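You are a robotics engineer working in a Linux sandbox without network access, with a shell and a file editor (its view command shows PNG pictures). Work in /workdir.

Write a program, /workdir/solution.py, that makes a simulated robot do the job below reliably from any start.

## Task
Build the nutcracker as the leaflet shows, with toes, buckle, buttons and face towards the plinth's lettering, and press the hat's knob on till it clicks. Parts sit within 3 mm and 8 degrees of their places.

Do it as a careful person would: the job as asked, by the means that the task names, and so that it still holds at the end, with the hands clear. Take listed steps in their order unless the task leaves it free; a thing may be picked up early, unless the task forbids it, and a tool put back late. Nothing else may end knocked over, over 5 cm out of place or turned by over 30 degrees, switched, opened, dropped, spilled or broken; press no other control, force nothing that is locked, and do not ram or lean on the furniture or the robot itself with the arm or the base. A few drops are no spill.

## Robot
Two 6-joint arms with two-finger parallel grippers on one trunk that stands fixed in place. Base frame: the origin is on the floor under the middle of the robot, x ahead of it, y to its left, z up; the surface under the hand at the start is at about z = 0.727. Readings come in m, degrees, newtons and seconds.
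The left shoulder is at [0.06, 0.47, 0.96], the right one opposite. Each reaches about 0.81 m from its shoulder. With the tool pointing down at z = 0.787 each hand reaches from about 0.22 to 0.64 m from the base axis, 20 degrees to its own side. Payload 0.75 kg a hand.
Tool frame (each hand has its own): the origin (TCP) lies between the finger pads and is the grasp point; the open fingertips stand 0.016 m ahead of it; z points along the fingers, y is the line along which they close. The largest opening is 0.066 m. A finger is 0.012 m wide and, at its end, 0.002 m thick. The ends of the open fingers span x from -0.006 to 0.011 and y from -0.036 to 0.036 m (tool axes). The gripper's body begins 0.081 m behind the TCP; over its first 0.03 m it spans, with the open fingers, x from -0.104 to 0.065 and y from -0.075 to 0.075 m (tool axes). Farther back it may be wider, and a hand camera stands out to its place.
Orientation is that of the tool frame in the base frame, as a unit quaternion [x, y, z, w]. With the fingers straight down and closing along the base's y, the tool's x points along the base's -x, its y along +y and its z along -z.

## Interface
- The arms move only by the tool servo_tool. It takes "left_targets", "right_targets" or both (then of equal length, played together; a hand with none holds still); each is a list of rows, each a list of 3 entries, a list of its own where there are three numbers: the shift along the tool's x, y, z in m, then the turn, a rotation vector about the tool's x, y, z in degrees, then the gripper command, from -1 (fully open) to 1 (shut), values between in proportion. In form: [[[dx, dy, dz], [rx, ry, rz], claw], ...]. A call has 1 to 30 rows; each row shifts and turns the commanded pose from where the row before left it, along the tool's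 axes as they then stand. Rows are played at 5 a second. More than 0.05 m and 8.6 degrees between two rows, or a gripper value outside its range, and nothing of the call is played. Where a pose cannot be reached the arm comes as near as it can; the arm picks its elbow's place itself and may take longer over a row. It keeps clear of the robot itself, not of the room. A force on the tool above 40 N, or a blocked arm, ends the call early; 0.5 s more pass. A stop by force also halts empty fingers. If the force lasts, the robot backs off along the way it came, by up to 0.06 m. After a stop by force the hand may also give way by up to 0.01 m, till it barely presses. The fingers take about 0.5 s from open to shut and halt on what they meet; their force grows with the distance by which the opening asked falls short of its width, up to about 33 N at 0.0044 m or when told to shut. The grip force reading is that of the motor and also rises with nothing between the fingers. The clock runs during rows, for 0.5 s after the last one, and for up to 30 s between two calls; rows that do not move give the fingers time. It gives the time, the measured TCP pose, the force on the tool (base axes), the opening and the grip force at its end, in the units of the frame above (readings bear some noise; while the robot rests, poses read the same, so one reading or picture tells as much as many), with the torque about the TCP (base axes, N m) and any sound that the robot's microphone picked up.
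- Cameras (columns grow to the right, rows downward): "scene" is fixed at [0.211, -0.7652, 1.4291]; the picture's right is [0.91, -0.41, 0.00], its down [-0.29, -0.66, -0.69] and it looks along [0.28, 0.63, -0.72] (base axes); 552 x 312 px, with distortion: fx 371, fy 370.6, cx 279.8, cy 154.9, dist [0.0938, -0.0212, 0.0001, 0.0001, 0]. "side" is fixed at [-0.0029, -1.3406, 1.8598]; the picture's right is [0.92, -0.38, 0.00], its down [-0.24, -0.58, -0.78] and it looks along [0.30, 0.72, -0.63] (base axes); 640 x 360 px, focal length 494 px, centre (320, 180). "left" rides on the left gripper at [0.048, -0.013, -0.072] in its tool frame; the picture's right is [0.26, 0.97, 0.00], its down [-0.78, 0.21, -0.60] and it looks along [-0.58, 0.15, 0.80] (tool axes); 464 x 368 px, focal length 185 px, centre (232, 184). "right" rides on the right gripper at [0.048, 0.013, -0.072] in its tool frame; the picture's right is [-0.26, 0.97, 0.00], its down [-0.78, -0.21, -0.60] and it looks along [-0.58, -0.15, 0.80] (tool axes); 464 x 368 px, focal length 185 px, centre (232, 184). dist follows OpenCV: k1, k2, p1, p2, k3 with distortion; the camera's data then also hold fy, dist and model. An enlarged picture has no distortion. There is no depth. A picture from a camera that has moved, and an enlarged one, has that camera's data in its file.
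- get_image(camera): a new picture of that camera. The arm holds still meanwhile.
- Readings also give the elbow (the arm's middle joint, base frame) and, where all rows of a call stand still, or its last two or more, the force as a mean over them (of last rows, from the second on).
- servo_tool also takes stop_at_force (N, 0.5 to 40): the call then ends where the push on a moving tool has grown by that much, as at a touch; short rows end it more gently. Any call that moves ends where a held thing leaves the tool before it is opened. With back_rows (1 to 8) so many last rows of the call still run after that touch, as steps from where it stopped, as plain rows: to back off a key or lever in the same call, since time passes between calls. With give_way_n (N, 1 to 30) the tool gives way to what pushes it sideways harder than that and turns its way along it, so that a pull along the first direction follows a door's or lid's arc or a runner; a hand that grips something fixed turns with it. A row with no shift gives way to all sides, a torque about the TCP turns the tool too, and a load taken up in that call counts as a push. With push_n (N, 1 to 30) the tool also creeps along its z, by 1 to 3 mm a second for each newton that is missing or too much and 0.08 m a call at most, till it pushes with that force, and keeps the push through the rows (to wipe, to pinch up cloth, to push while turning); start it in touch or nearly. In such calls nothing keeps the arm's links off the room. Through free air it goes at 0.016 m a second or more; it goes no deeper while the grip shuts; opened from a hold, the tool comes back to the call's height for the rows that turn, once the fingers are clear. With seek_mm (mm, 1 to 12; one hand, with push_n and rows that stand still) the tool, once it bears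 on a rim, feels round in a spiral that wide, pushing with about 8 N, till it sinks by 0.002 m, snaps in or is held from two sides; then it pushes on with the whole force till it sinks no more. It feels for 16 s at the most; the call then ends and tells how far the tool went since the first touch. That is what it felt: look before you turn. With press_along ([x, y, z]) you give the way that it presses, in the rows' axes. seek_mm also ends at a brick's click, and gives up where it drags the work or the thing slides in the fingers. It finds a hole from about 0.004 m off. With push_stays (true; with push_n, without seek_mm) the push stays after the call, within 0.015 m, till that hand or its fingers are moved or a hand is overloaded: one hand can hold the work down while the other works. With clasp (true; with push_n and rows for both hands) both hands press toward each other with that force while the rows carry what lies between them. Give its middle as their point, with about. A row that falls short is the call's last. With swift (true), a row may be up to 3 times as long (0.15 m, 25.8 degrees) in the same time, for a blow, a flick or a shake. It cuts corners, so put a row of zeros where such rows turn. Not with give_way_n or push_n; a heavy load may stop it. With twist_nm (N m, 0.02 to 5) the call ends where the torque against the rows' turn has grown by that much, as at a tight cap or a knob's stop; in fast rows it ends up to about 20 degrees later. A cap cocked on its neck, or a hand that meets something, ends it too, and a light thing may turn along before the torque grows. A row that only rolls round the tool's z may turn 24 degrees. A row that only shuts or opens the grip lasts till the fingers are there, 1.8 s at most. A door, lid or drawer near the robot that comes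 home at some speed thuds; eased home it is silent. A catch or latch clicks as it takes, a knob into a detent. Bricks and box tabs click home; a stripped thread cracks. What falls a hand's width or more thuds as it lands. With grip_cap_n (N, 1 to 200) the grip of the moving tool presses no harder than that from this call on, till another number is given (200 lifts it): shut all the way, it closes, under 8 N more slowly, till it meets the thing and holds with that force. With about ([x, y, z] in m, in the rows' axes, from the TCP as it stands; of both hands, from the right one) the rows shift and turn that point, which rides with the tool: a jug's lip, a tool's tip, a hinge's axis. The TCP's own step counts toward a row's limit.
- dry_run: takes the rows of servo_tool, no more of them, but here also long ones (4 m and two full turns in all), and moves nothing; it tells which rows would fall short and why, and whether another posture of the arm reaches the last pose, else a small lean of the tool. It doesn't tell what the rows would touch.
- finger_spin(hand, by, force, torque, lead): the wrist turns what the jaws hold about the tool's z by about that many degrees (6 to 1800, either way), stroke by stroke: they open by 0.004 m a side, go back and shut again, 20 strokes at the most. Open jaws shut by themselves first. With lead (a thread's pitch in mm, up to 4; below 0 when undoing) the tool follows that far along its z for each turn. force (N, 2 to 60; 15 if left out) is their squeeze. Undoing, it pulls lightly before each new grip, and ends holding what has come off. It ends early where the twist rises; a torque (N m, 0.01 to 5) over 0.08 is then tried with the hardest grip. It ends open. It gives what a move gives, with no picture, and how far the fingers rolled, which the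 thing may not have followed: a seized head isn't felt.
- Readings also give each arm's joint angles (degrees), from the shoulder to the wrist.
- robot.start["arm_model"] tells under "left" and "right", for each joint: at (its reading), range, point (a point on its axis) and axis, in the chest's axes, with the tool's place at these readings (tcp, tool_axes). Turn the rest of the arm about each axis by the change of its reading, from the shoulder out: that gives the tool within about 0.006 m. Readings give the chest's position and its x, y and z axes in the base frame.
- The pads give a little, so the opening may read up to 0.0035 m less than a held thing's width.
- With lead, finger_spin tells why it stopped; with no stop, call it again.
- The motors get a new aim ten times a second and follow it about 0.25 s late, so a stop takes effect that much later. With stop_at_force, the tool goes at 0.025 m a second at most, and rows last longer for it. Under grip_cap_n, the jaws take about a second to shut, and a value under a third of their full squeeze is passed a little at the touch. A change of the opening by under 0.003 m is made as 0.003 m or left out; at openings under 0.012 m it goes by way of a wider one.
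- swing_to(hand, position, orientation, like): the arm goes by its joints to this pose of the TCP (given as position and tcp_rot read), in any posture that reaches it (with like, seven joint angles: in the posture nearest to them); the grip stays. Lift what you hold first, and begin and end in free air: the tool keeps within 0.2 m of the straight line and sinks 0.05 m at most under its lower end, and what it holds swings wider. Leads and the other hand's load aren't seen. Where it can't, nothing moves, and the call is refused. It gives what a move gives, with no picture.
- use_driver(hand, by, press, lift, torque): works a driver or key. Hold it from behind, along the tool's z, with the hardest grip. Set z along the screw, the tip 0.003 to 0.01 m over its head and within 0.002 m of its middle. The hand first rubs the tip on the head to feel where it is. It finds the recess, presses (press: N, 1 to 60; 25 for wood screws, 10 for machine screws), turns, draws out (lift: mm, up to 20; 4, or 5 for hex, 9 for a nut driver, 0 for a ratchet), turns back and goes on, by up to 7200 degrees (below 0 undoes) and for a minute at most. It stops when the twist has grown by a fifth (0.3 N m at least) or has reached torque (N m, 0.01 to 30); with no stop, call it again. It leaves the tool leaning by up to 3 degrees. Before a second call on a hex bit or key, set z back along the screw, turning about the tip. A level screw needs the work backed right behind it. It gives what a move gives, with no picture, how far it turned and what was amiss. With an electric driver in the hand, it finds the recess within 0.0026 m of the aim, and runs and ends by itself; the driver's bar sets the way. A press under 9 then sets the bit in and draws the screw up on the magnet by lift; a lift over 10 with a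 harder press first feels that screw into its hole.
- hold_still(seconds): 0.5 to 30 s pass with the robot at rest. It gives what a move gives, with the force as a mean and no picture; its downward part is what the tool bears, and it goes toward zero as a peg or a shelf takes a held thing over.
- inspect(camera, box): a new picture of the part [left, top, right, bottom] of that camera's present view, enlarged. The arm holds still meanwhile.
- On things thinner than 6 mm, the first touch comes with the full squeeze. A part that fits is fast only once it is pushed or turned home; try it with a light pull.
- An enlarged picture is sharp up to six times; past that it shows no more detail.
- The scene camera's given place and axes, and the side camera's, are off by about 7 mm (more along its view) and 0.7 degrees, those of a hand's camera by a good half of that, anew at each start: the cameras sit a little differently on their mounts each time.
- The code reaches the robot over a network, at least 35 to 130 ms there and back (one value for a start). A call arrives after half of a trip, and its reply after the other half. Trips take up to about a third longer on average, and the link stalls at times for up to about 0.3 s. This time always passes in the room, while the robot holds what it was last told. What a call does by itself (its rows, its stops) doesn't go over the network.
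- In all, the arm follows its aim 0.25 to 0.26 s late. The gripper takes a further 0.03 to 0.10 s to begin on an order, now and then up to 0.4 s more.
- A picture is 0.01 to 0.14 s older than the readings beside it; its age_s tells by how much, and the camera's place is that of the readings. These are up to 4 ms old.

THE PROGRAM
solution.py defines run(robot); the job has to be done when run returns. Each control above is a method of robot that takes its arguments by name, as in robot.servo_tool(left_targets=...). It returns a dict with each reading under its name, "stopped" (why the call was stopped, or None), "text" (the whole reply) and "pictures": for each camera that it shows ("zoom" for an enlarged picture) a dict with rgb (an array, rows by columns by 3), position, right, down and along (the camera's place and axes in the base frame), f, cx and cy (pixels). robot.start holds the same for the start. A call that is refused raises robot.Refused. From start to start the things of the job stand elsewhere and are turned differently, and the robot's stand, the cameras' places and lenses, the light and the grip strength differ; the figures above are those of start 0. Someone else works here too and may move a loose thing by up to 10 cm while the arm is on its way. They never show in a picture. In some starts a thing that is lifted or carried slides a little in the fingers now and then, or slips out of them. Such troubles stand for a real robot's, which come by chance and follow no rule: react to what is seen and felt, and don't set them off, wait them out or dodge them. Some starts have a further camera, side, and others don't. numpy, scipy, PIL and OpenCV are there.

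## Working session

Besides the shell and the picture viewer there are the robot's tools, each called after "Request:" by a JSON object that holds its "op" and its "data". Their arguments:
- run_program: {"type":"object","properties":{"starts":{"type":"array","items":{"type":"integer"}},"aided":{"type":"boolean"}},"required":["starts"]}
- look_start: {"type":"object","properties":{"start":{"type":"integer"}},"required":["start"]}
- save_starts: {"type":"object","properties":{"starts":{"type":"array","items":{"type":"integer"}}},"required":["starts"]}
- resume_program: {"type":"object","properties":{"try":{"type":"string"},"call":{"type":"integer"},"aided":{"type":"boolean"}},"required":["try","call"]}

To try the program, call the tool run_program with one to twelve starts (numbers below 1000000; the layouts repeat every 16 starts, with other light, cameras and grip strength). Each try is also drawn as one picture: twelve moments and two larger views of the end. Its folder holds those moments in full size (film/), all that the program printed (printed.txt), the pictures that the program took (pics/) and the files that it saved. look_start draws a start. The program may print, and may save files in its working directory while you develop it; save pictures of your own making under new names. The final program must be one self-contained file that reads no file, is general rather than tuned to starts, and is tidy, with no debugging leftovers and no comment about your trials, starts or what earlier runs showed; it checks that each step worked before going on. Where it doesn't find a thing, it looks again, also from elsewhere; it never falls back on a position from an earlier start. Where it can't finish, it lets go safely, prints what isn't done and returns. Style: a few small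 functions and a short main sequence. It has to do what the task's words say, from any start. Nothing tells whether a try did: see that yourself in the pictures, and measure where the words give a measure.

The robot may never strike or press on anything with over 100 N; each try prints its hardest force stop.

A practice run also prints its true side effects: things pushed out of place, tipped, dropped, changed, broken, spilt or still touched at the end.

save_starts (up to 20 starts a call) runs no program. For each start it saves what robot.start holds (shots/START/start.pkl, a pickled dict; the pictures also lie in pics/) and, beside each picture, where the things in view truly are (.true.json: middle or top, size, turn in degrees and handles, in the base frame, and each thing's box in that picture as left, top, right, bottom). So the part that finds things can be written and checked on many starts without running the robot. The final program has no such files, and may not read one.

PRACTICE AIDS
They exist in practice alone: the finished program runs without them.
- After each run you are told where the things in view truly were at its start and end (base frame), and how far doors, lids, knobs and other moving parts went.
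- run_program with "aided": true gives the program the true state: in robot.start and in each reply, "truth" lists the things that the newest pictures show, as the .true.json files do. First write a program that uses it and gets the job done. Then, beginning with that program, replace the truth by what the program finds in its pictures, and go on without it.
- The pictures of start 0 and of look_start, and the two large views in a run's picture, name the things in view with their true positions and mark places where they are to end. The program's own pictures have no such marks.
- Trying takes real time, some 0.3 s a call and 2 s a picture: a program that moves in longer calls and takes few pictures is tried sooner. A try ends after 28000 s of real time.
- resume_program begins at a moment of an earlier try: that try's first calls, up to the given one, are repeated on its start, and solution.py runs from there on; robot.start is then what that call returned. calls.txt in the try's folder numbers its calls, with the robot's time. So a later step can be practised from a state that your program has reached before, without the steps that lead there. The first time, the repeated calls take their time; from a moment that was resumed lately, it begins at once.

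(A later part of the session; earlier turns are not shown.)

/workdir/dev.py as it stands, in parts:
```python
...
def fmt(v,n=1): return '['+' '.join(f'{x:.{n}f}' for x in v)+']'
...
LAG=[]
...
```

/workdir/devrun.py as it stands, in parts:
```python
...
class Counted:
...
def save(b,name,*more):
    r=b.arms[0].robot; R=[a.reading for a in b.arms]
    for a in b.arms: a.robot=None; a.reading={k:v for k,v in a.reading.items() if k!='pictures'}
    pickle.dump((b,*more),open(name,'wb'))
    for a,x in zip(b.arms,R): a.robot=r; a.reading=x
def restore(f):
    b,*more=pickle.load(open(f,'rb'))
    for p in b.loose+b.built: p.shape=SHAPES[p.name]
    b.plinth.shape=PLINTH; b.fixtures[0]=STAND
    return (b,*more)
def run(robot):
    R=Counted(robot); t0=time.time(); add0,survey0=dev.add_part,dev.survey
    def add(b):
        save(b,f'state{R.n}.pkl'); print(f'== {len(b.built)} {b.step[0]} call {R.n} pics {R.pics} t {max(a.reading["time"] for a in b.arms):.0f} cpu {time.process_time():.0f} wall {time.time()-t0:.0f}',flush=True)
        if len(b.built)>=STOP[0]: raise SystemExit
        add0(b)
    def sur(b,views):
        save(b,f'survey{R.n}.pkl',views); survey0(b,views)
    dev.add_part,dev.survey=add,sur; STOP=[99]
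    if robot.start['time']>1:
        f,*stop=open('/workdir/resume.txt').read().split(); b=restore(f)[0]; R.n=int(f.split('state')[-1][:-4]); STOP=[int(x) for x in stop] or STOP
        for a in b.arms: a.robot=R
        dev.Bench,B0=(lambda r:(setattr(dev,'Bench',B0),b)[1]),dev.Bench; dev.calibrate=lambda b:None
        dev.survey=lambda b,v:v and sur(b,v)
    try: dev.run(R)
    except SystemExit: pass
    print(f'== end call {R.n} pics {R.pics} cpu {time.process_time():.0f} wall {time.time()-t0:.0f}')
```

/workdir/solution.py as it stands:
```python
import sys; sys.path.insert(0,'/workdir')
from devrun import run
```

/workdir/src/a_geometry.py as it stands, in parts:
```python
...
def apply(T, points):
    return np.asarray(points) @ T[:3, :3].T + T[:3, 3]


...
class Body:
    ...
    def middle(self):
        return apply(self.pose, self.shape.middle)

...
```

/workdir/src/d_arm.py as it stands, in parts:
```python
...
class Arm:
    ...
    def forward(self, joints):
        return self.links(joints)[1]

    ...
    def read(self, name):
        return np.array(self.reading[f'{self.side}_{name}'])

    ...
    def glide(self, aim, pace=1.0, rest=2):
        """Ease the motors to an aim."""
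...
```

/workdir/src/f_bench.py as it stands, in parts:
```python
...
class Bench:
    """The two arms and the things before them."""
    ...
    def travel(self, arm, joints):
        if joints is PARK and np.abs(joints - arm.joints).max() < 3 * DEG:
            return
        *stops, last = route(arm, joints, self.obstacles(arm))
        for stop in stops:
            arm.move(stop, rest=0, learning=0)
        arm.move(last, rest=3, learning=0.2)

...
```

View /workdir/runs/022_start4/film.png

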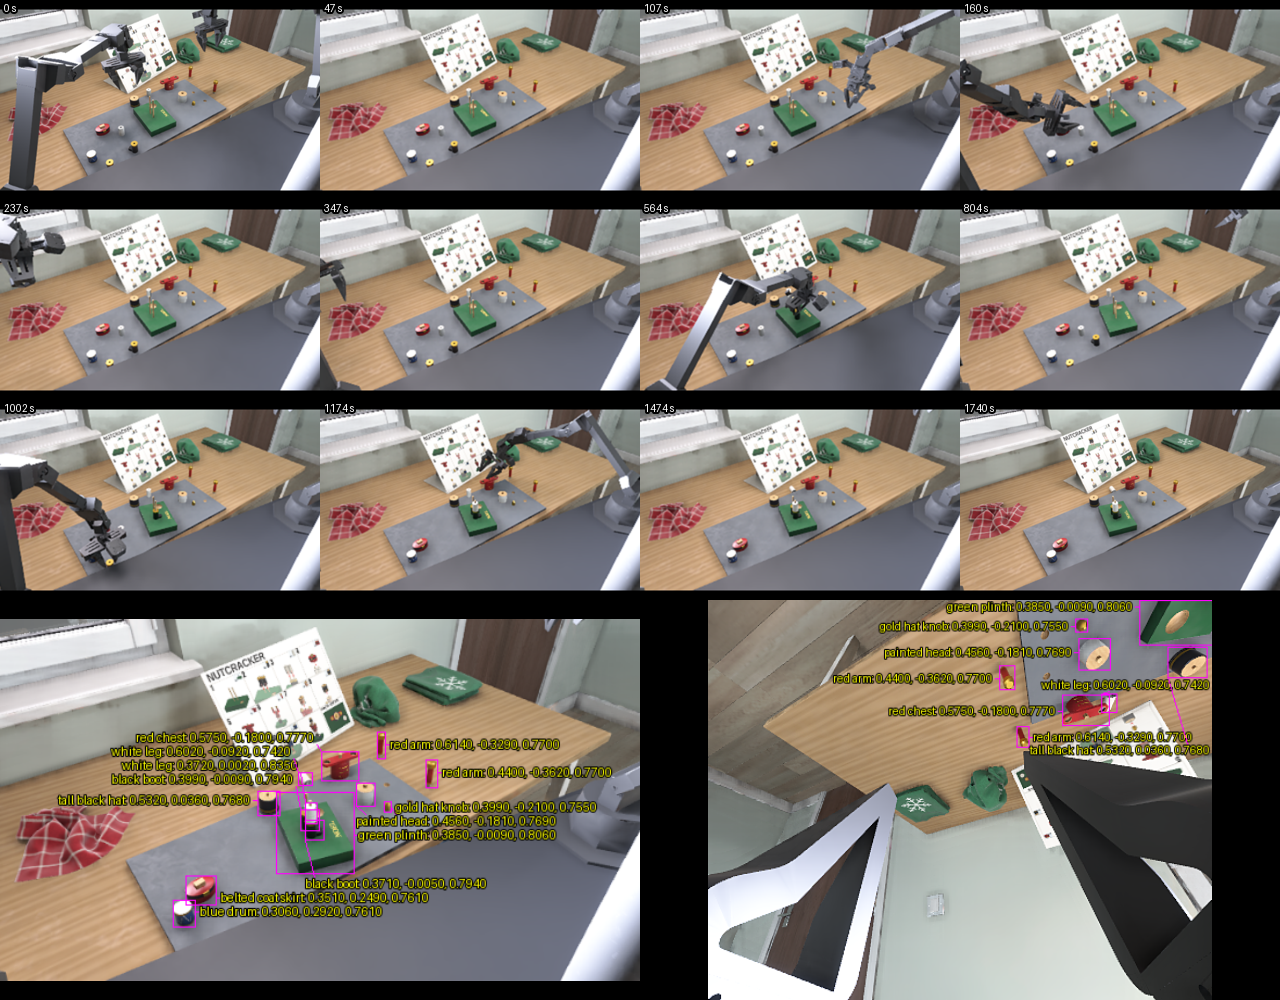

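```bash
cd /workdir && cat tmp/mont.py && ./py - <<'EOF'
import cv2,numpy as np
d='runs/022_start4/'
r=lambda n:cv2.imread(f'{d}obs{n:03d}.jpg')
print([r(n).shape for n in (1,2,6,10)])
cv2.imwrite('tmp/o.jpg',np.vstack([np.hstack([r(1),r(2),r(6)]),r(10)]))
EOF
```

```text
import sys
from PIL import Image, ImageDraw
def mont(files,out,cols=3,scale=1.0,label=True):
    ims=[Image.open(f).convert('RGB') if isinstance(f,str) else Image.fromarray(f) for f in files]
    ims=[i.resize((int(i.width*scale),int(i.height*scale)),Image.LANCZOS) for i in ims]
    w=max(i.width for i in ims);h=max(i.height for i in ims)
    W=Image.new('RGB',(w*cols,h*((len(ims)+cols-1)//cols)))
    for j,i in enumerate(ims):
        W.paste(i,((j%cols)*w,(j//cols)*h))
        if label and isinstance(files[j],str): ImageDraw.Draw(W).text(((j%cols)*w+3,(j//cols)*h+3),files[j].split('/')[-1][:-4],fill=(255,255,0))
    W.save(out)
if __name__=='__main__':
    mont(sys.argv[4:],sys.argv[1],int(sys.argv[2]),float(sys.argv[3]))
[(368, 928, 3), (368, 464, 3), (368, 464, 3), (368, 1856, 3)]
```

View /workdir/tmp/o.jpg

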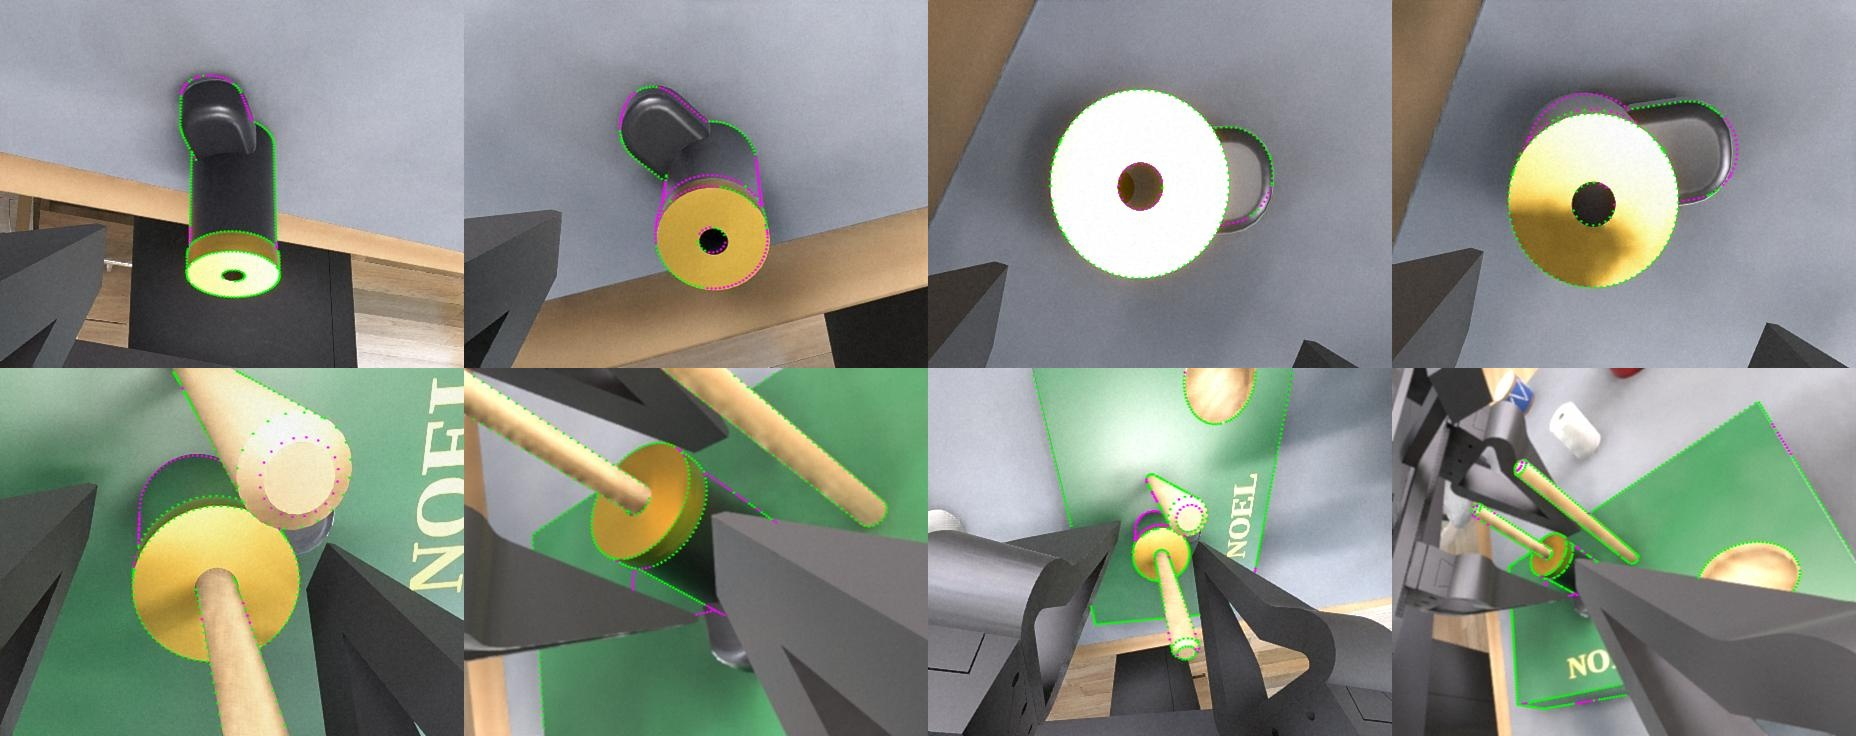

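```bash
cd /workdir && cat > tmp/ob.py <<'EOF'
import cv2,numpy as np,sys,glob
d=glob.glob(f'/workdir/runs/{sys.argv[1]}*')[0]+'/'; cols=int(sys.argv[2]); sc=float(sys.argv[3]); T=[]
for a in sys.argv[4:]:
    n,_,w=a.partition(':'); im=cv2.imread(f'{d}obs{int(n):03d}.jpg'); tiles=[im[:,i:i+464].copy() for i in range(0,im.shape[1],464)]
    for k,t in enumerate(tiles):
        if not w or str(k) in w: cv2.putText(t,f'{n}:{k}',(5,25),0,0.8,(0,255,255),2); T.append(cv2.resize(t,None,fx=sc,fy=sc,interpolation=cv2.INTER_AREA))
T+=[T[0]*0]*(-len(T)%cols); cv2.imwrite('/workdir/tmp/o.jpg',np.vstack([np.hstack(T[i:i+cols]) for i in range(0,len(T),cols)]))
EOF
./py tmp/ob.py 022 4 0.75 28 29:01 33 34 35 31:1; sed -n '686,712p' runs/022_start4/calls.txt | tr '\n' ';'; grep -h -i "grip" runs/018_start4/printed.txt | head -20; ls runs/022_start4/film
```

```text
686 1161.7 s servo_tool;687 1165.5 s servo_tool;688 1171.8 s servo_tool;689 1171.9 s inspect;690 1174.4 s servo_tool;691 1174.4 s inspect;692 1176.2 s servo_tool;693 1177.5 s servo_tool;694 1183.5 s servo_tool;695 1185.5 s servo_tool;696 1185.5 s inspect;697 1186.5 s servo_tool;698 1187.7 s servo_tool;699 1189.2 s servo_tool;700 1190.4 s servo_tool;701 1191.6 s servo_tool;702 1193.0 s servo_tool;703 1193.0 s inspect;704 1194.8 s servo_tool;705 1196.6 s servo_tool;706 1197.6 s servo_tool;707 1198.8 s servo_tool;708 1200.2 s servo_tool;709 1201.4 s servo_tool;710 1202.7 s servo_tool;711 1203.9 s servo_tool;712 1205.3 s servo_tool;grip 0.024 0.0237 33.6
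grip 0.024 0.0226 33.6
grip 0.023 0.0211 32.5
grip 0.023 0.0216 33.3
grip 0.043 0.0408 33.2
grip 0.043 0.0421 33.2
grip 0.022 0.0203 32.6
grip 0.022 0.0205 32.8
grip 0.042 0.0408 33.5
grip 0.044 0.0421 32.9
grip 0.016 0.0148 33.1
grip 0.032 0.0304 33.6
grip 0.032 0.0304 33.3
00_0s.png
01_47s.png
02_107s.png
03_160s.png
04_237s.png
05_347s.png
06_564s.png
07_804s.png
08_1002s.png
09_1174s.png
10_1474s.png
11_1740s.png
```

View /workdir/tmp/o.jpg

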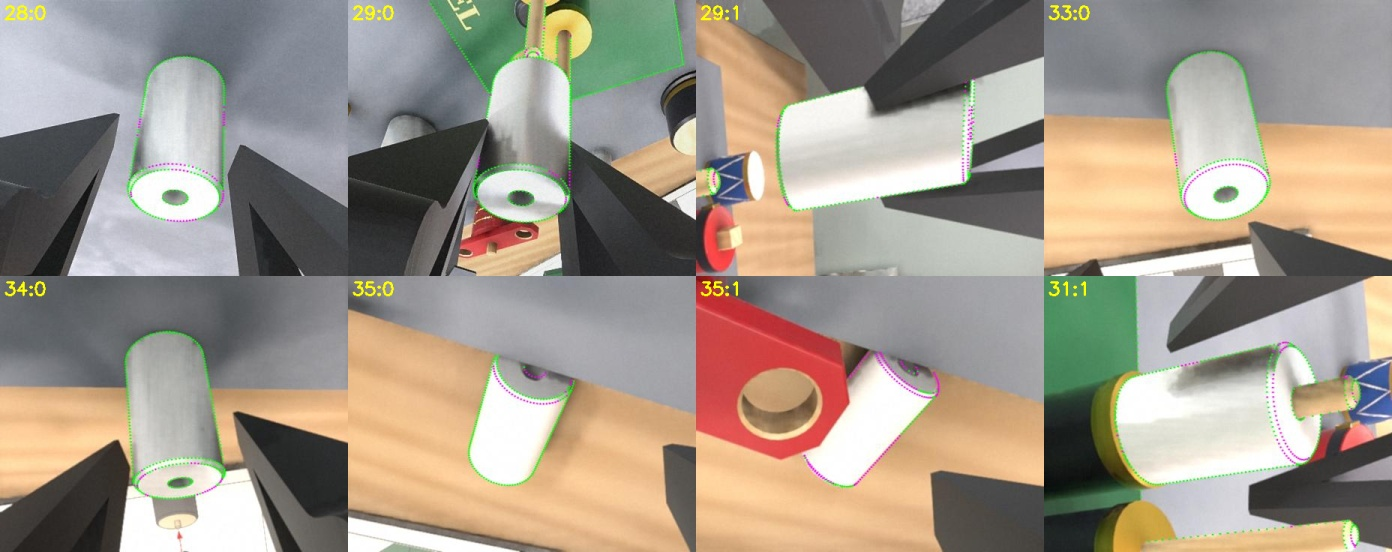

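```bash
cd /workdir && python3 - <<'EOF'
f='devrun.py'; s=open(f).read()
s=s.replace("    print(f'== end","    pickle.dump(LAG,open('lag.pkl','wb'))\n    print(f'== end")
open(f,'w').write(s)
EOF
cat > tmp/replay.py <<'EOF'
def run(robot):
    r=robot.start; print({k:r[k] for k in r if k.startswith('right')}); print([ (t['name'],t['centre'],t['tilt']) for t in robot.get_image(camera='right')['truth'] if 'leg' in t['name']])
EOF
cp solution.py tmp/solution_dev.py; cp tmp/replay.py solution.py; ls runs/022_start4/pics | tail -3; ls runs/022_start4
```

```text
998_zoom.png
999_zoom.json
999_zoom.png
calls.txt
film
film.png
obs001.jpg
obs002.jpg
obs003.jpg
obs004.jpg
obs005.jpg
obs006.jpg
obs007.jpg
obs008.jpg
obs009.jpg
obs010.jpg
obs011.jpg
obs012.jpg
obs013.jpg
obs014.jpg
obs015.jpg
obs016.jpg
obs017.jpg
obs018.jpg
obs019.jpg
obs020.jpg
obs021.jpg
obs022.jpg
obs023.jpg
obs024.jpg
obs025.jpg
obs026.jpg
obs027.jpg
obs028.jpg
obs029.jpg
obs030.jpg
obs031.jpg
obs032.jpg
obs033.jpg
obs034.jpg
obs035.jpg
obs036.jpg
obs037.jpg
obs038.jpg
pics
printed.txt
solution.py
state153.pkl
state220.pkl
state401.pkl
state470.pkl
state539.pkl
state625.pkl
state685.pkl
state773.pkl
state837.pkl
state89.pkl
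state900.pkl
state963.pkl
survey153.pkl
survey220.pkl
survey401.pkl
survey470.pkl
survey773.pkl
survey837.pkl
survey900.pkl
survey963.pkl
```

Request:
{"op": "resume_program", "data": {"try": "022_start4", "call": 711, "aided": true}}

```text
start 4: the program ran to its end; ended at 1206 s after 1 calls; force stops 0; side effects: none; picture: runs/023_start4/film.png
truly, at the start (base frame, m): green plinth middle [0.393, 0.0, 0.806], turned 3.0 degrees; black boot middle [0.277, 0.145, 0.764], turned 130.0 degrees; white leg middle [0.377, 0.155, 0.763], turned 170.0 degrees; black boot middle [0.232, 0.254, 0.764], turned -166.0 degrees; white leg middle [0.561, -0.053, 0.763], turned 159.0 degrees; belted coat skirt middle [0.427, 0.218, 0.761], turned -82.0 degrees; red chest middle [0.573, -0.175, 0.777], turned -87.0 degrees; red arm middle [0.44, -0.362, 0.77], turned 8.0 degrees; red arm middle [0.614, -0.329, 0.77], turned -135.0 degrees; painted head middle [0.456, -0.181, 0.769], turned 88.0 degrees; tall black hat middle [0.529, 0.035, 0.768], turned 30.0 degrees; blue drum middle [0.306, 0.292, 0.761], turned -133.0 degrees; gold hat knob middle [0.399, -0.21, 0.755], turned -82.0 degrees; grey project board middle [0.413, 0.014, 0.737], turned -82.0 degrees; nutcracker leaflet middle [0.807, -0.126, 0.864], turned -67.0 degrees
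truly, at the end (base frame, m): green plinth middle [0.385, -0.01, 0.806], turned -8.0 degrees; black boot middle [0.371, -0.005, 0.794], turned -8.0 degrees; white leg middle [0.372, 0.002, 0.835], turned 98.0 degrees; black boot middle [0.399, -0.01, 0.794], turned -9.0 degrees; white leg middle [0.605, -0.07, 0.742], turned 101.0 degrees; belted coat skirt middle [0.354, 0.255, 0.761], turned -49.0 degrees; red chest middle [0.574, -0.18, 0.777], turned -88.0 degrees; red arm middle [0.44, -0.362, 0.77], turned 8.0 degrees; red arm middle [0.614, -0.329, 0.77], turned -135.0 degrees; painted head middle [0.456, -0.181, 0.769], turned 88.0 degrees; tall black hat middle [0.532, 0.036, 0.768], turned 29.0 degrees; blue drum middle [0.306, 0.292, 0.761], turned -133.0 degrees; gold hat knob middle [0.399, -0.21, 0.755], turned -82.0 degrees; grey project board middle [0.413, 0.014, 0.737], turned -82.0 degrees; nutcracker leaflet middle [0.807, -0.126, 0.864], turned -67.0 degrees
{'right_position': [0.5536, -0.0626, 0.7748], 'right_tcp_rot': [-0.219, 0.944, 0.084, 0.232], 'right_wrist_force': [7.8, 5.9, -2.6], 'right_torque': [-0.08, 0.1, 0.0], 'right_grip_width': 0.033, 'right_grasp_force': 0.1, 'right_joint angles': [40.7, 54.2, 0.0, 63.0, -6.5, 34.6, 18.9], 'right_elbow': [0.2711, -0.289, 1.087], "right joints allow a turn about the tool's z of": [150.0, -190.0]}
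[('white leg', [0.372, 0.002, 0.835], 0), ('white leg', [0.605, -0.07, 0.742], 90)]
```

```bash
cd /workdir && cp tmp/solution_dev.py solution.py && ./py - <<'EOF'
from devrun import *
for n in (89,153,220,401,470,773):
    b=restore(f'runs/022_start4/state{n}.pkl')[0]; print(n,[(p.name,fmt(p.middle[:2]*1000,0)) for p in b.loose if p.name in('skirt','hat','chest')])
EOF
echo "/workdir/runs/022_start4/state685.pkl 3" > resume.txt
python3 - <<'EOF'
f='/workdir/devrun.py'; s=open(f).read()
s=s.replace("if len(b.built)>=STOP[0]: raise SystemExit","if len(b.built)>=STOP[0] and R.pics: raise SystemExit")
s=s.replace("        save(b,f'survey{R.n}.pkl',views); survey0","        save(b,f'survey{R.n}.pkl',views); survey0")
s=s.replace("        dev.survey=lambda b,v:v and sur(b,v)","        dev.survey=lambda b,v:v and sur(b,v)\n        if len(STOP)>1: dev.clear_hands=lambda b:sys.exit()")
open(f,'w').write(s)
EOF
echo "/workdir/runs/022_start4/state685.pkl 12 1" > resume.txt
```

```text
89 [('chest', '[574 -181]'), ('hat', '[531 30]'), ('skirt', '[431 213]')]
153 [('chest', '[574 -181]'), ('hat', '[531 30]'), ('skirt', '[431 214]')]
220 [('chest', '[574 -181]'), ('skirt', '[431 213]'), ('hat', '[531 30]')]
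401 [('chest', '[574 -181]'), ('hat', '[534 31]'), ('skirt', '[431 214]')]
470 [('hat', '[534 30]'), ('chest', '[574 -181]'), ('skirt', '[431 214]')]
773 [('chest', '[576 -187]'), ('hat', '[535 31]'), ('skirt', '[355 246]')]
```

Request:
{"op": "resume_program", "data": {"try": "022_start4", "call": 685}}

```text
start 4: the program ran to its end; ended at 1180 s after 8 calls; force stops 0; side effects: none; picture: runs/024_start4/film.png
truly, at the start (base frame, m): green plinth middle [0.393, 0.0, 0.806], turned 3.0 degrees; black boot middle [0.277, 0.145, 0.764], turned 130.0 degrees; white leg middle [0.377, 0.155, 0.763], turned 170.0 degrees; black boot middle [0.232, 0.254, 0.764], turned -166.0 degrees; white leg middle [0.561, -0.053, 0.763], turned 159.0 degrees; belted coat skirt middle [0.427, 0.218, 0.761], turned -82.0 degrees; red chest middle [0.573, -0.175, 0.777], turned -87.0 degrees; red arm middle [0.44, -0.362, 0.77], turned 8.0 degrees; red arm middle [0.614, -0.329, 0.77], turned -135.0 degrees; painted head middle [0.456, -0.181, 0.769], turned 88.0 degrees; tall black hat middle [0.529, 0.035, 0.768], turned 30.0 degrees; blue drum middle [0.306, 0.292, 0.761], turned -133.0 degrees; gold hat knob middle [0.399, -0.21, 0.755], turned -82.0 degrees; grey project board middle [0.413, 0.014, 0.737], turned -82.0 degrees; nutcracker leaflet middle [0.807, -0.126, 0.864], turned -67.0 degrees
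truly, at the end (base frame, m): green plinth middle [0.391, 0.041, 0.806], turned -3.0 degrees; black boot middle [0.422, -0.097, 0.764], turned -15.0 degrees; white leg middle [0.357, 0.011, 0.784], turned 63.0 degrees; black boot middle [0.387, -0.007, 0.794], turned -10.0 degrees; white leg middle [0.485, -0.085, 0.763], turned 164.0 degrees; belted coat skirt middle [0.427, 0.218, 0.761], turned -82.0 degrees; red chest middle [0.573, -0.175, 0.777], turned -87.0 degrees; red arm middle [0.44, -0.362, 0.77], turned 8.0 degrees; red arm middle [0.614, -0.329, 0.77], turned -135.0 degrees; painted head middle [0.456, -0.181, 0.769], turned 88.0 degrees; tall black hat middle [0.529, 0.035, 0.768], turned 30.0 degrees; blue drum middle [0.306, 0.292, 0.761], turned -133.0 degrees; gold hat knob middle [0.4, -0.21, 0.755], turned -82.0 degrees; grey project board middle [0.414, 0.014, 0.737], turned -82.0 degrees; nutcracker leaflet middle [0.807, -0.126, 0.864], turned -67.0 degrees
== 3 leg call 685 pics 0 t 1159 cpu 1 wall 0
obs1 examine leg:0.12 [2.7 7.9 -21.1 13.3 -4.5 7.0] alt [0.00]
Trouble: the leg is not where it was seen.
== end call 693 pics 2 cpu 2 wall 14
```

```bash
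cd /workdir && ./py - <<'EOF'
from devrun import *
import json
b=restore(f'runs/022_start4/state685.pkl')[0]; a=b.arms[1]; leg=[p for p in b.loose if p.name=='leg'][0]
a.reading={'right_position': [0.5536, -0.0626, 0.7748], 'right_tcp_rot': [-0.219, 0.944, 0.084, 0.232]}
print(fmt(apply(inv(a.pose),apply(leg.pose,[0,0,.028]))*1000), np.degrees(a.lags).round(2))
b=restore(f'runs/022_start4/state773.pkl')[0]; print(np.degrees(b.arms[1].lags).round(2),np.degrees(b.arms[0].lags).round(2))
EOF
ls runs/022_start4/pics | wc -l; ls runs/022_start4/pics | sed -n '1,12p' | tr '\n' ' '; ls runs/022_start4/pics | grep png | sed 's/.*_//' | sort | uniq -c; du -sh runs; df -h /workdir | tail -1
```

```text
[-8.8 1.4 6.8] [[-0.58 -0.21  0.64  0.61 -1.68 -2.52]
 [ 1.64  0.8   1.41  0.75 -0.57 -1.55]]
[[ 0.22 -1.93  2.26  0.9  -3.2  -2.48]
 [ 2.67 -0.26  3.45  1.55 -1.7  -2.75]] [[ 0.12  0.13 -1.41  0.05  0.15 -0.74]
 [ 0.11  1.23 -0.57  0.23  0.62 -0.18]]
814
1000_zoom.json 1000_zoom.png 1001_zoom.json 1001_zoom.png 1005_zoom.json 1005_zoom.png 1006_zoom.json 1006_zoom.png 1007_zoom.json 1007_zoom.png 1008_zoom.json 1008_zoom.png     407 zoom.png
3.8G	runs
/dev/vda        252G  6.0G   76G   8% /
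```

```bash
cd /workdir && ./py - <<'EOF'
from devrun import *
for n in (89,153,220,401,470,539,625,685,773,837,900,963):
    b=restore(f'runs/022_start4/state{n}.pkl')[0]; print(n,*[fmt(np.degrees(a.aim-a.joints+a.offsets))+fmt(np.degrees(a.lags[1]-a.lags[0])) for a in b.arms])
EOF
rm -rf runs/00* runs/010* runs/011* runs/012* runs/013* runs/023* runs/024*; du -sh runs; ls runs | tr '\n' ' '; ls runs/018_start4 | grep -v obs
```

```text
89 [-0.1 -0.4 1.2 -0.4 -0.2 -0.9][0.2 0.8 0.5 0.0 0.4 0.8] [0.6 0.7 -0.9 -0.5 0.2 0.3][-0.1 1.0 0.8 -0.0 0.5 0.1]
153 [1.4 0.6 -1.2 -1.2 0.7 0.7][-0.1 0.6 0.5 -0.4 0.4 0.7] [-0.5 -0.6 0.4 0.6 -0.6 -0.7][0.0 1.1 0.8 -0.2 0.6 0.2]
220 [1.6 0.5 -1.1 -1.4 0.7 1.1][-0.3 0.4 0.5 -0.8 0.5 0.8] [-0.3 -0.3 0.3 0.3 -0.7 -0.2][0.1 0.9 0.8 -0.3 0.7 0.2]
401 [2.4 0.7 -1.3 -1.9 0.4 1.9][2.9 1.0 0.7 -0.1 0.2 5.5] [1.3 -1.6 2.8 1.1 -3.2 -3.0][0.6 1.2 0.7 0.1 1.3 0.6]
470 [2.7 0.8 -1.5 -1.9 0.5 2.1][2.2 0.7 0.7 -0.6 0.4 4.1] [1.3 -1.7 2.8 1.4 -3.4 -3.1][1.2 1.5 0.9 0.8 2.0 0.7]
539 [-0.0 -1.0 -0.4 0.6 0.1 -0.8][0.3 1.8 0.4 0.2 -0.0 1.9] [3.0 -0.3 2.3 -0.8 0.8 -3.0][1.6 1.2 0.7 0.7 2.0 0.5]
625 [-0.1 -1.3 -0.2 0.5 -0.1 -0.5][0.3 2.1 0.6 0.3 -0.5 0.4] [2.2 1.1 1.3 -0.2 1.6 -2.6][2.0 1.1 0.9 0.4 1.5 1.0]
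685 [-0.2 -0.5 -0.5 0.9 0.8 -1.2][0.1 1.6 0.2 0.4 0.5 0.5] [2.7 0.7 0.8 -0.6 1.2 -2.4][2.2 1.0 0.8 0.1 1.1 1.0]
773 [3.1 1.5 -1.8 -2.2 0.4 1.8][-0.0 1.1 0.8 0.2 0.5 0.6] [1.2 -1.7 3.2 1.1 -3.7 -3.1][2.4 1.7 1.2 0.7 1.5 -0.3]
837 [2.9 1.5 -1.8 -2.0 0.4 2.2][0.1 0.9 1.0 -0.1 0.5 0.8] [1.1 -1.8 3.1 1.6 -3.4 -3.6][2.2 1.6 0.9 0.9 1.6 -0.7]
900 [2.6 1.4 -1.8 -1.7 0.4 2.2][-0.0 0.7 0.9 -0.5 0.4 0.9] [1.1 -1.6 2.9 0.7 -3.2 -2.9][1.9 1.6 0.7 0.8 1.6 -0.4]
963 [2.9 1.4 -1.8 -2.0 0.3 2.1][-0.0 0.7 0.9 -0.9 0.4 1.1] [1.3 -1.4 2.9 0.5 -3.2 -2.6][1.8 1.7 0.5 0.9 1.7 -0.6]
3.2G	runs
014_start0 014_start5 015_start0 016_start0 017_start0 017_start1 018_start4 019_start18 019_start19 019_start22 019_start23 019_start24 019_start25 019_start26 019_start27 019_start28 019_start29 019_start30 019_start31 020_start23 020_start34 020_start35 020_start37 020_start38 020_start40 020_start42 020_start45 020_start46 020_start47 021_start4 022_start4 calls.txt
film
film.png
pics
printed.txt
solution.py
state.pkl
```

```bash
cd /workdir && grep -l swing_to *.py tmp/*.py; cat > solution.py <<'EOF'
import sys; sys.path.insert(0,'/workdir')
from dev import *
def run(robot):
    b=Bench(robot); a=b.arms[1]; b.travel(b.arms[0],PARK)
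    A=np.array([40,20,80,10,60,30])*DEG
    def show(w): print(w,fmt(np.degrees(a.aim-a.joints),2),a.reading['time'])
    def swing(q):
        T=a.forward(q); a.reading=robot.swing_to(hand='right',position=T[:3,3].tolist(),orientation=Rotation.from_matrix(T[:3,:3]).as_quat().tolist(),like=np.insert(np.degrees(q),2,0).tolist()); a.aim=q.copy()
    for k in range(2):
        a.glide(PARK); show('park'); a.glide(A); show('A')
    a.glide(PARK); show('park'); swing(PARK); show('swung'); print(a.reading['text'][:300]); a.glide(PARK); show('still')
    a.glide(A); show('A'); a.glide(PARK); show('park')
    a.aim=a.aim+np.array([1,-1,1,-1,1,1])*DEG; a.glide(A); show('A drift'); a.glide(PARK); show('park drift'); swing(PARK); show('swung'); a.glide(A); show('A'); a.glide(PARK); show('park')
    swing(A); show('swung A'); a.glide(PARK); show('park'); a.glide(A); show('A')
    r=robot.dry_run(right_targets=[[[0,0,0],[0,0,0],-1]]); print(r.keys(), r['text'][:500])
    print(a.reading['text'][:900])
EOF
```

```text
(no output)
```

Request:
{"op": "run_program", "data": {"starts": [4], "aided": true}}

```text
start 4: the program ran to its end; ended at 71 s after 19 calls; force stops 0; side effects: none; picture: runs/025_start4/film.png
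truly, at the start (base frame, m): green plinth middle [0.393, 0.0, 0.806], turned 3.0 degrees; black boot middle [0.277, 0.145, 0.764], turned 130.0 degrees; white leg middle [0.377, 0.155, 0.763], turned 170.0 degrees; black boot middle [0.232, 0.254, 0.764], turned -166.0 degrees; white leg middle [0.561, -0.053, 0.763], turned 159.0 degrees; belted coat skirt middle [0.427, 0.218, 0.761], turned -82.0 degrees; red chest middle [0.573, -0.175, 0.777], turned -87.0 degrees; red arm middle [0.44, -0.362, 0.77], turned 8.0 degrees; red arm middle [0.614, -0.329, 0.77], turned -135.0 degrees; painted head middle [0.456, -0.181, 0.769], turned 88.0 degrees; tall black hat middle [0.529, 0.035, 0.768], turned 30.0 degrees; blue drum middle [0.306, 0.292, 0.761], turned -133.0 degrees; gold hat knob middle [0.399, -0.21, 0.755], turned -82.0 degrees; grey project board middle [0.413, 0.014, 0.737], turned -82.0 degrees; nutcracker leaflet middle [0.807, -0.126, 0.864], turned -67.0 degrees
truly, at the end (base frame, m): green plinth middle [0.393, 0.0, 0.806], turned 3.0 degrees; black boot middle [0.277, 0.145, 0.764], turned 130.0 degrees; white leg middle [0.377, 0.155, 0.763], turned 170.0 degrees; black boot middle [0.232, 0.254, 0.764], turned -166.0 degrees; white leg middle [0.561, -0.053, 0.763], turned 159.0 degrees; belted coat skirt middle [0.427, 0.218, 0.761], turned -82.0 degrees; red chest middle [0.573, -0.175, 0.777], turned -87.0 degrees; red arm middle [0.44, -0.362, 0.77], turned 8.0 degrees; red arm middle [0.614, -0.329, 0.77], turned -135.0 degrees; painted head middle [0.456, -0.181, 0.769], turned 88.0 degrees; tall black hat middle [0.529, 0.035, 0.768], turned 30.0 degrees; blue drum middle [0.306, 0.292, 0.761], turned -133.0 degrees; gold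 hat knob middle [0.399, -0.21, 0.755], turned -82.0 degrees; grey project board middle [0.413, 0.014, 0.737], turned -82.0 degrees; nutcracker leaflet middle [0.807, -0.126, 0.864], turned -67.0 degrees
park [0.53 0.54 -0.22 -0.66 0.40 0.47] 8.9
A [-0.14 0.47 -0.64 0.91 -0.17 -0.33] 13.7
park [0.60 0.52 -0.31 -0.80 0.52 0.51] 18.5
A [-0.17 0.37 -0.49 0.97 -0.20 -0.61] 23.4
park [0.86 0.59 -0.53 -0.96 0.80 0.50] 28.2
swung [0.02 -0.04 -0.50 -0.14 -0.01 0.10] 29.0
time: 29.0
left_position: [0.2703, 0.4721, 1.18]
left_tcp_rot: [-0.002, 0.983, -0.009, 0.183]
left_wrist_force: [2.3, -0.9, 2.4]
left_torque: [0.04, -0.1, 0.02]
left_grip_width: 0.066
left_grasp_force: 0.1
left_joint angles: [-2.4, -36.7, 0.0, 101.0, 1.9, 94.7, -1.6]
left_elbow: [-0.0709, 0.4649, 1.
still [0.02 -0.05 -0.56 -0.14 0.06 0.10] 30.2
A [-0.06 -0.39 -0.85 0.42 -0.27 -0.13] 35.0
park [0.11 -0.34 -0.11 -0.26 0.26 0.04] 39.7
A drift [0.47 -1.01 1.70 0.36 -1.22 0.56] 44.5
park drift [0.69 -1.30 0.75 -1.08 1.16 0.66] 49.3
swung [-0.04 -0.47 -0.10 0.01 0.38 -0.03] 50.2
A [-0.00 -0.49 -0.55 0.36 -0.76 0.12] 55.0
park [-0.15 -0.56 -0.10 -0.17 0.24 -0.20] 59.8
swung A [-0.05 -0.23 -1.06 0.12 -0.36 0.21] 61.6
park [-0.31 -0.69 0.10 0.08 -0.07 -0.17] 66.4
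A [0.02 -0.26 -0.88 0.42 -0.36 -0.18] 71.2
dict_keys(['stopped', 'text', 'every row is in reach', 'truth', 'pictures']) every row is in reach
time: 71.2
left_position: [0.2703, 0.4721, 1.18]
left_tcp_rot: [-0.002, 0.983, -0.009, 0.183]
left_wrist_force: [2.6, -0.4, 1.6]
left_mean force: [2.3, -0.48, 2.13]
left_torque: [0.02, -0.11, 0.07]
left_grip_width: 0.066
left_grasp_force: 0.2
left_joint angles: [-2.4, -36.7, 0.0, 101.0, 1.9, 94.7, -1.7]
left_elbow: [-0.0722, 0.4651, 1.236]
right_position: [0.4383, -0.1151, 0.9758]
right_tcp_rot: [-0.055, 0.982, 0.156, 0.086]
right_wrist_force: [-3.4, -2.8, -0.1]
right_mean force: [-3.82, -3.46, -1.1]
right_torque: [-0.12, 0.08, 0.02]
right_grip_width: 0.066
right_grasp_force: 0.2
right_joint angles: [39.9, 20.3, 0.0, 80.8, 9.7, 60.5, 30.1]
right_elbow: [0.1831, -0.3669, 1.2208]
right joints allow a turn about the tool's z of: [140.0, -200.0]
chest position: [-0.0001, -0.0001, 0.9601]
chest axes: [[1.0, 0.0, 0.0], [0.0, 1.0, 0.0], [0.0, 0.0, 1.0]]
```

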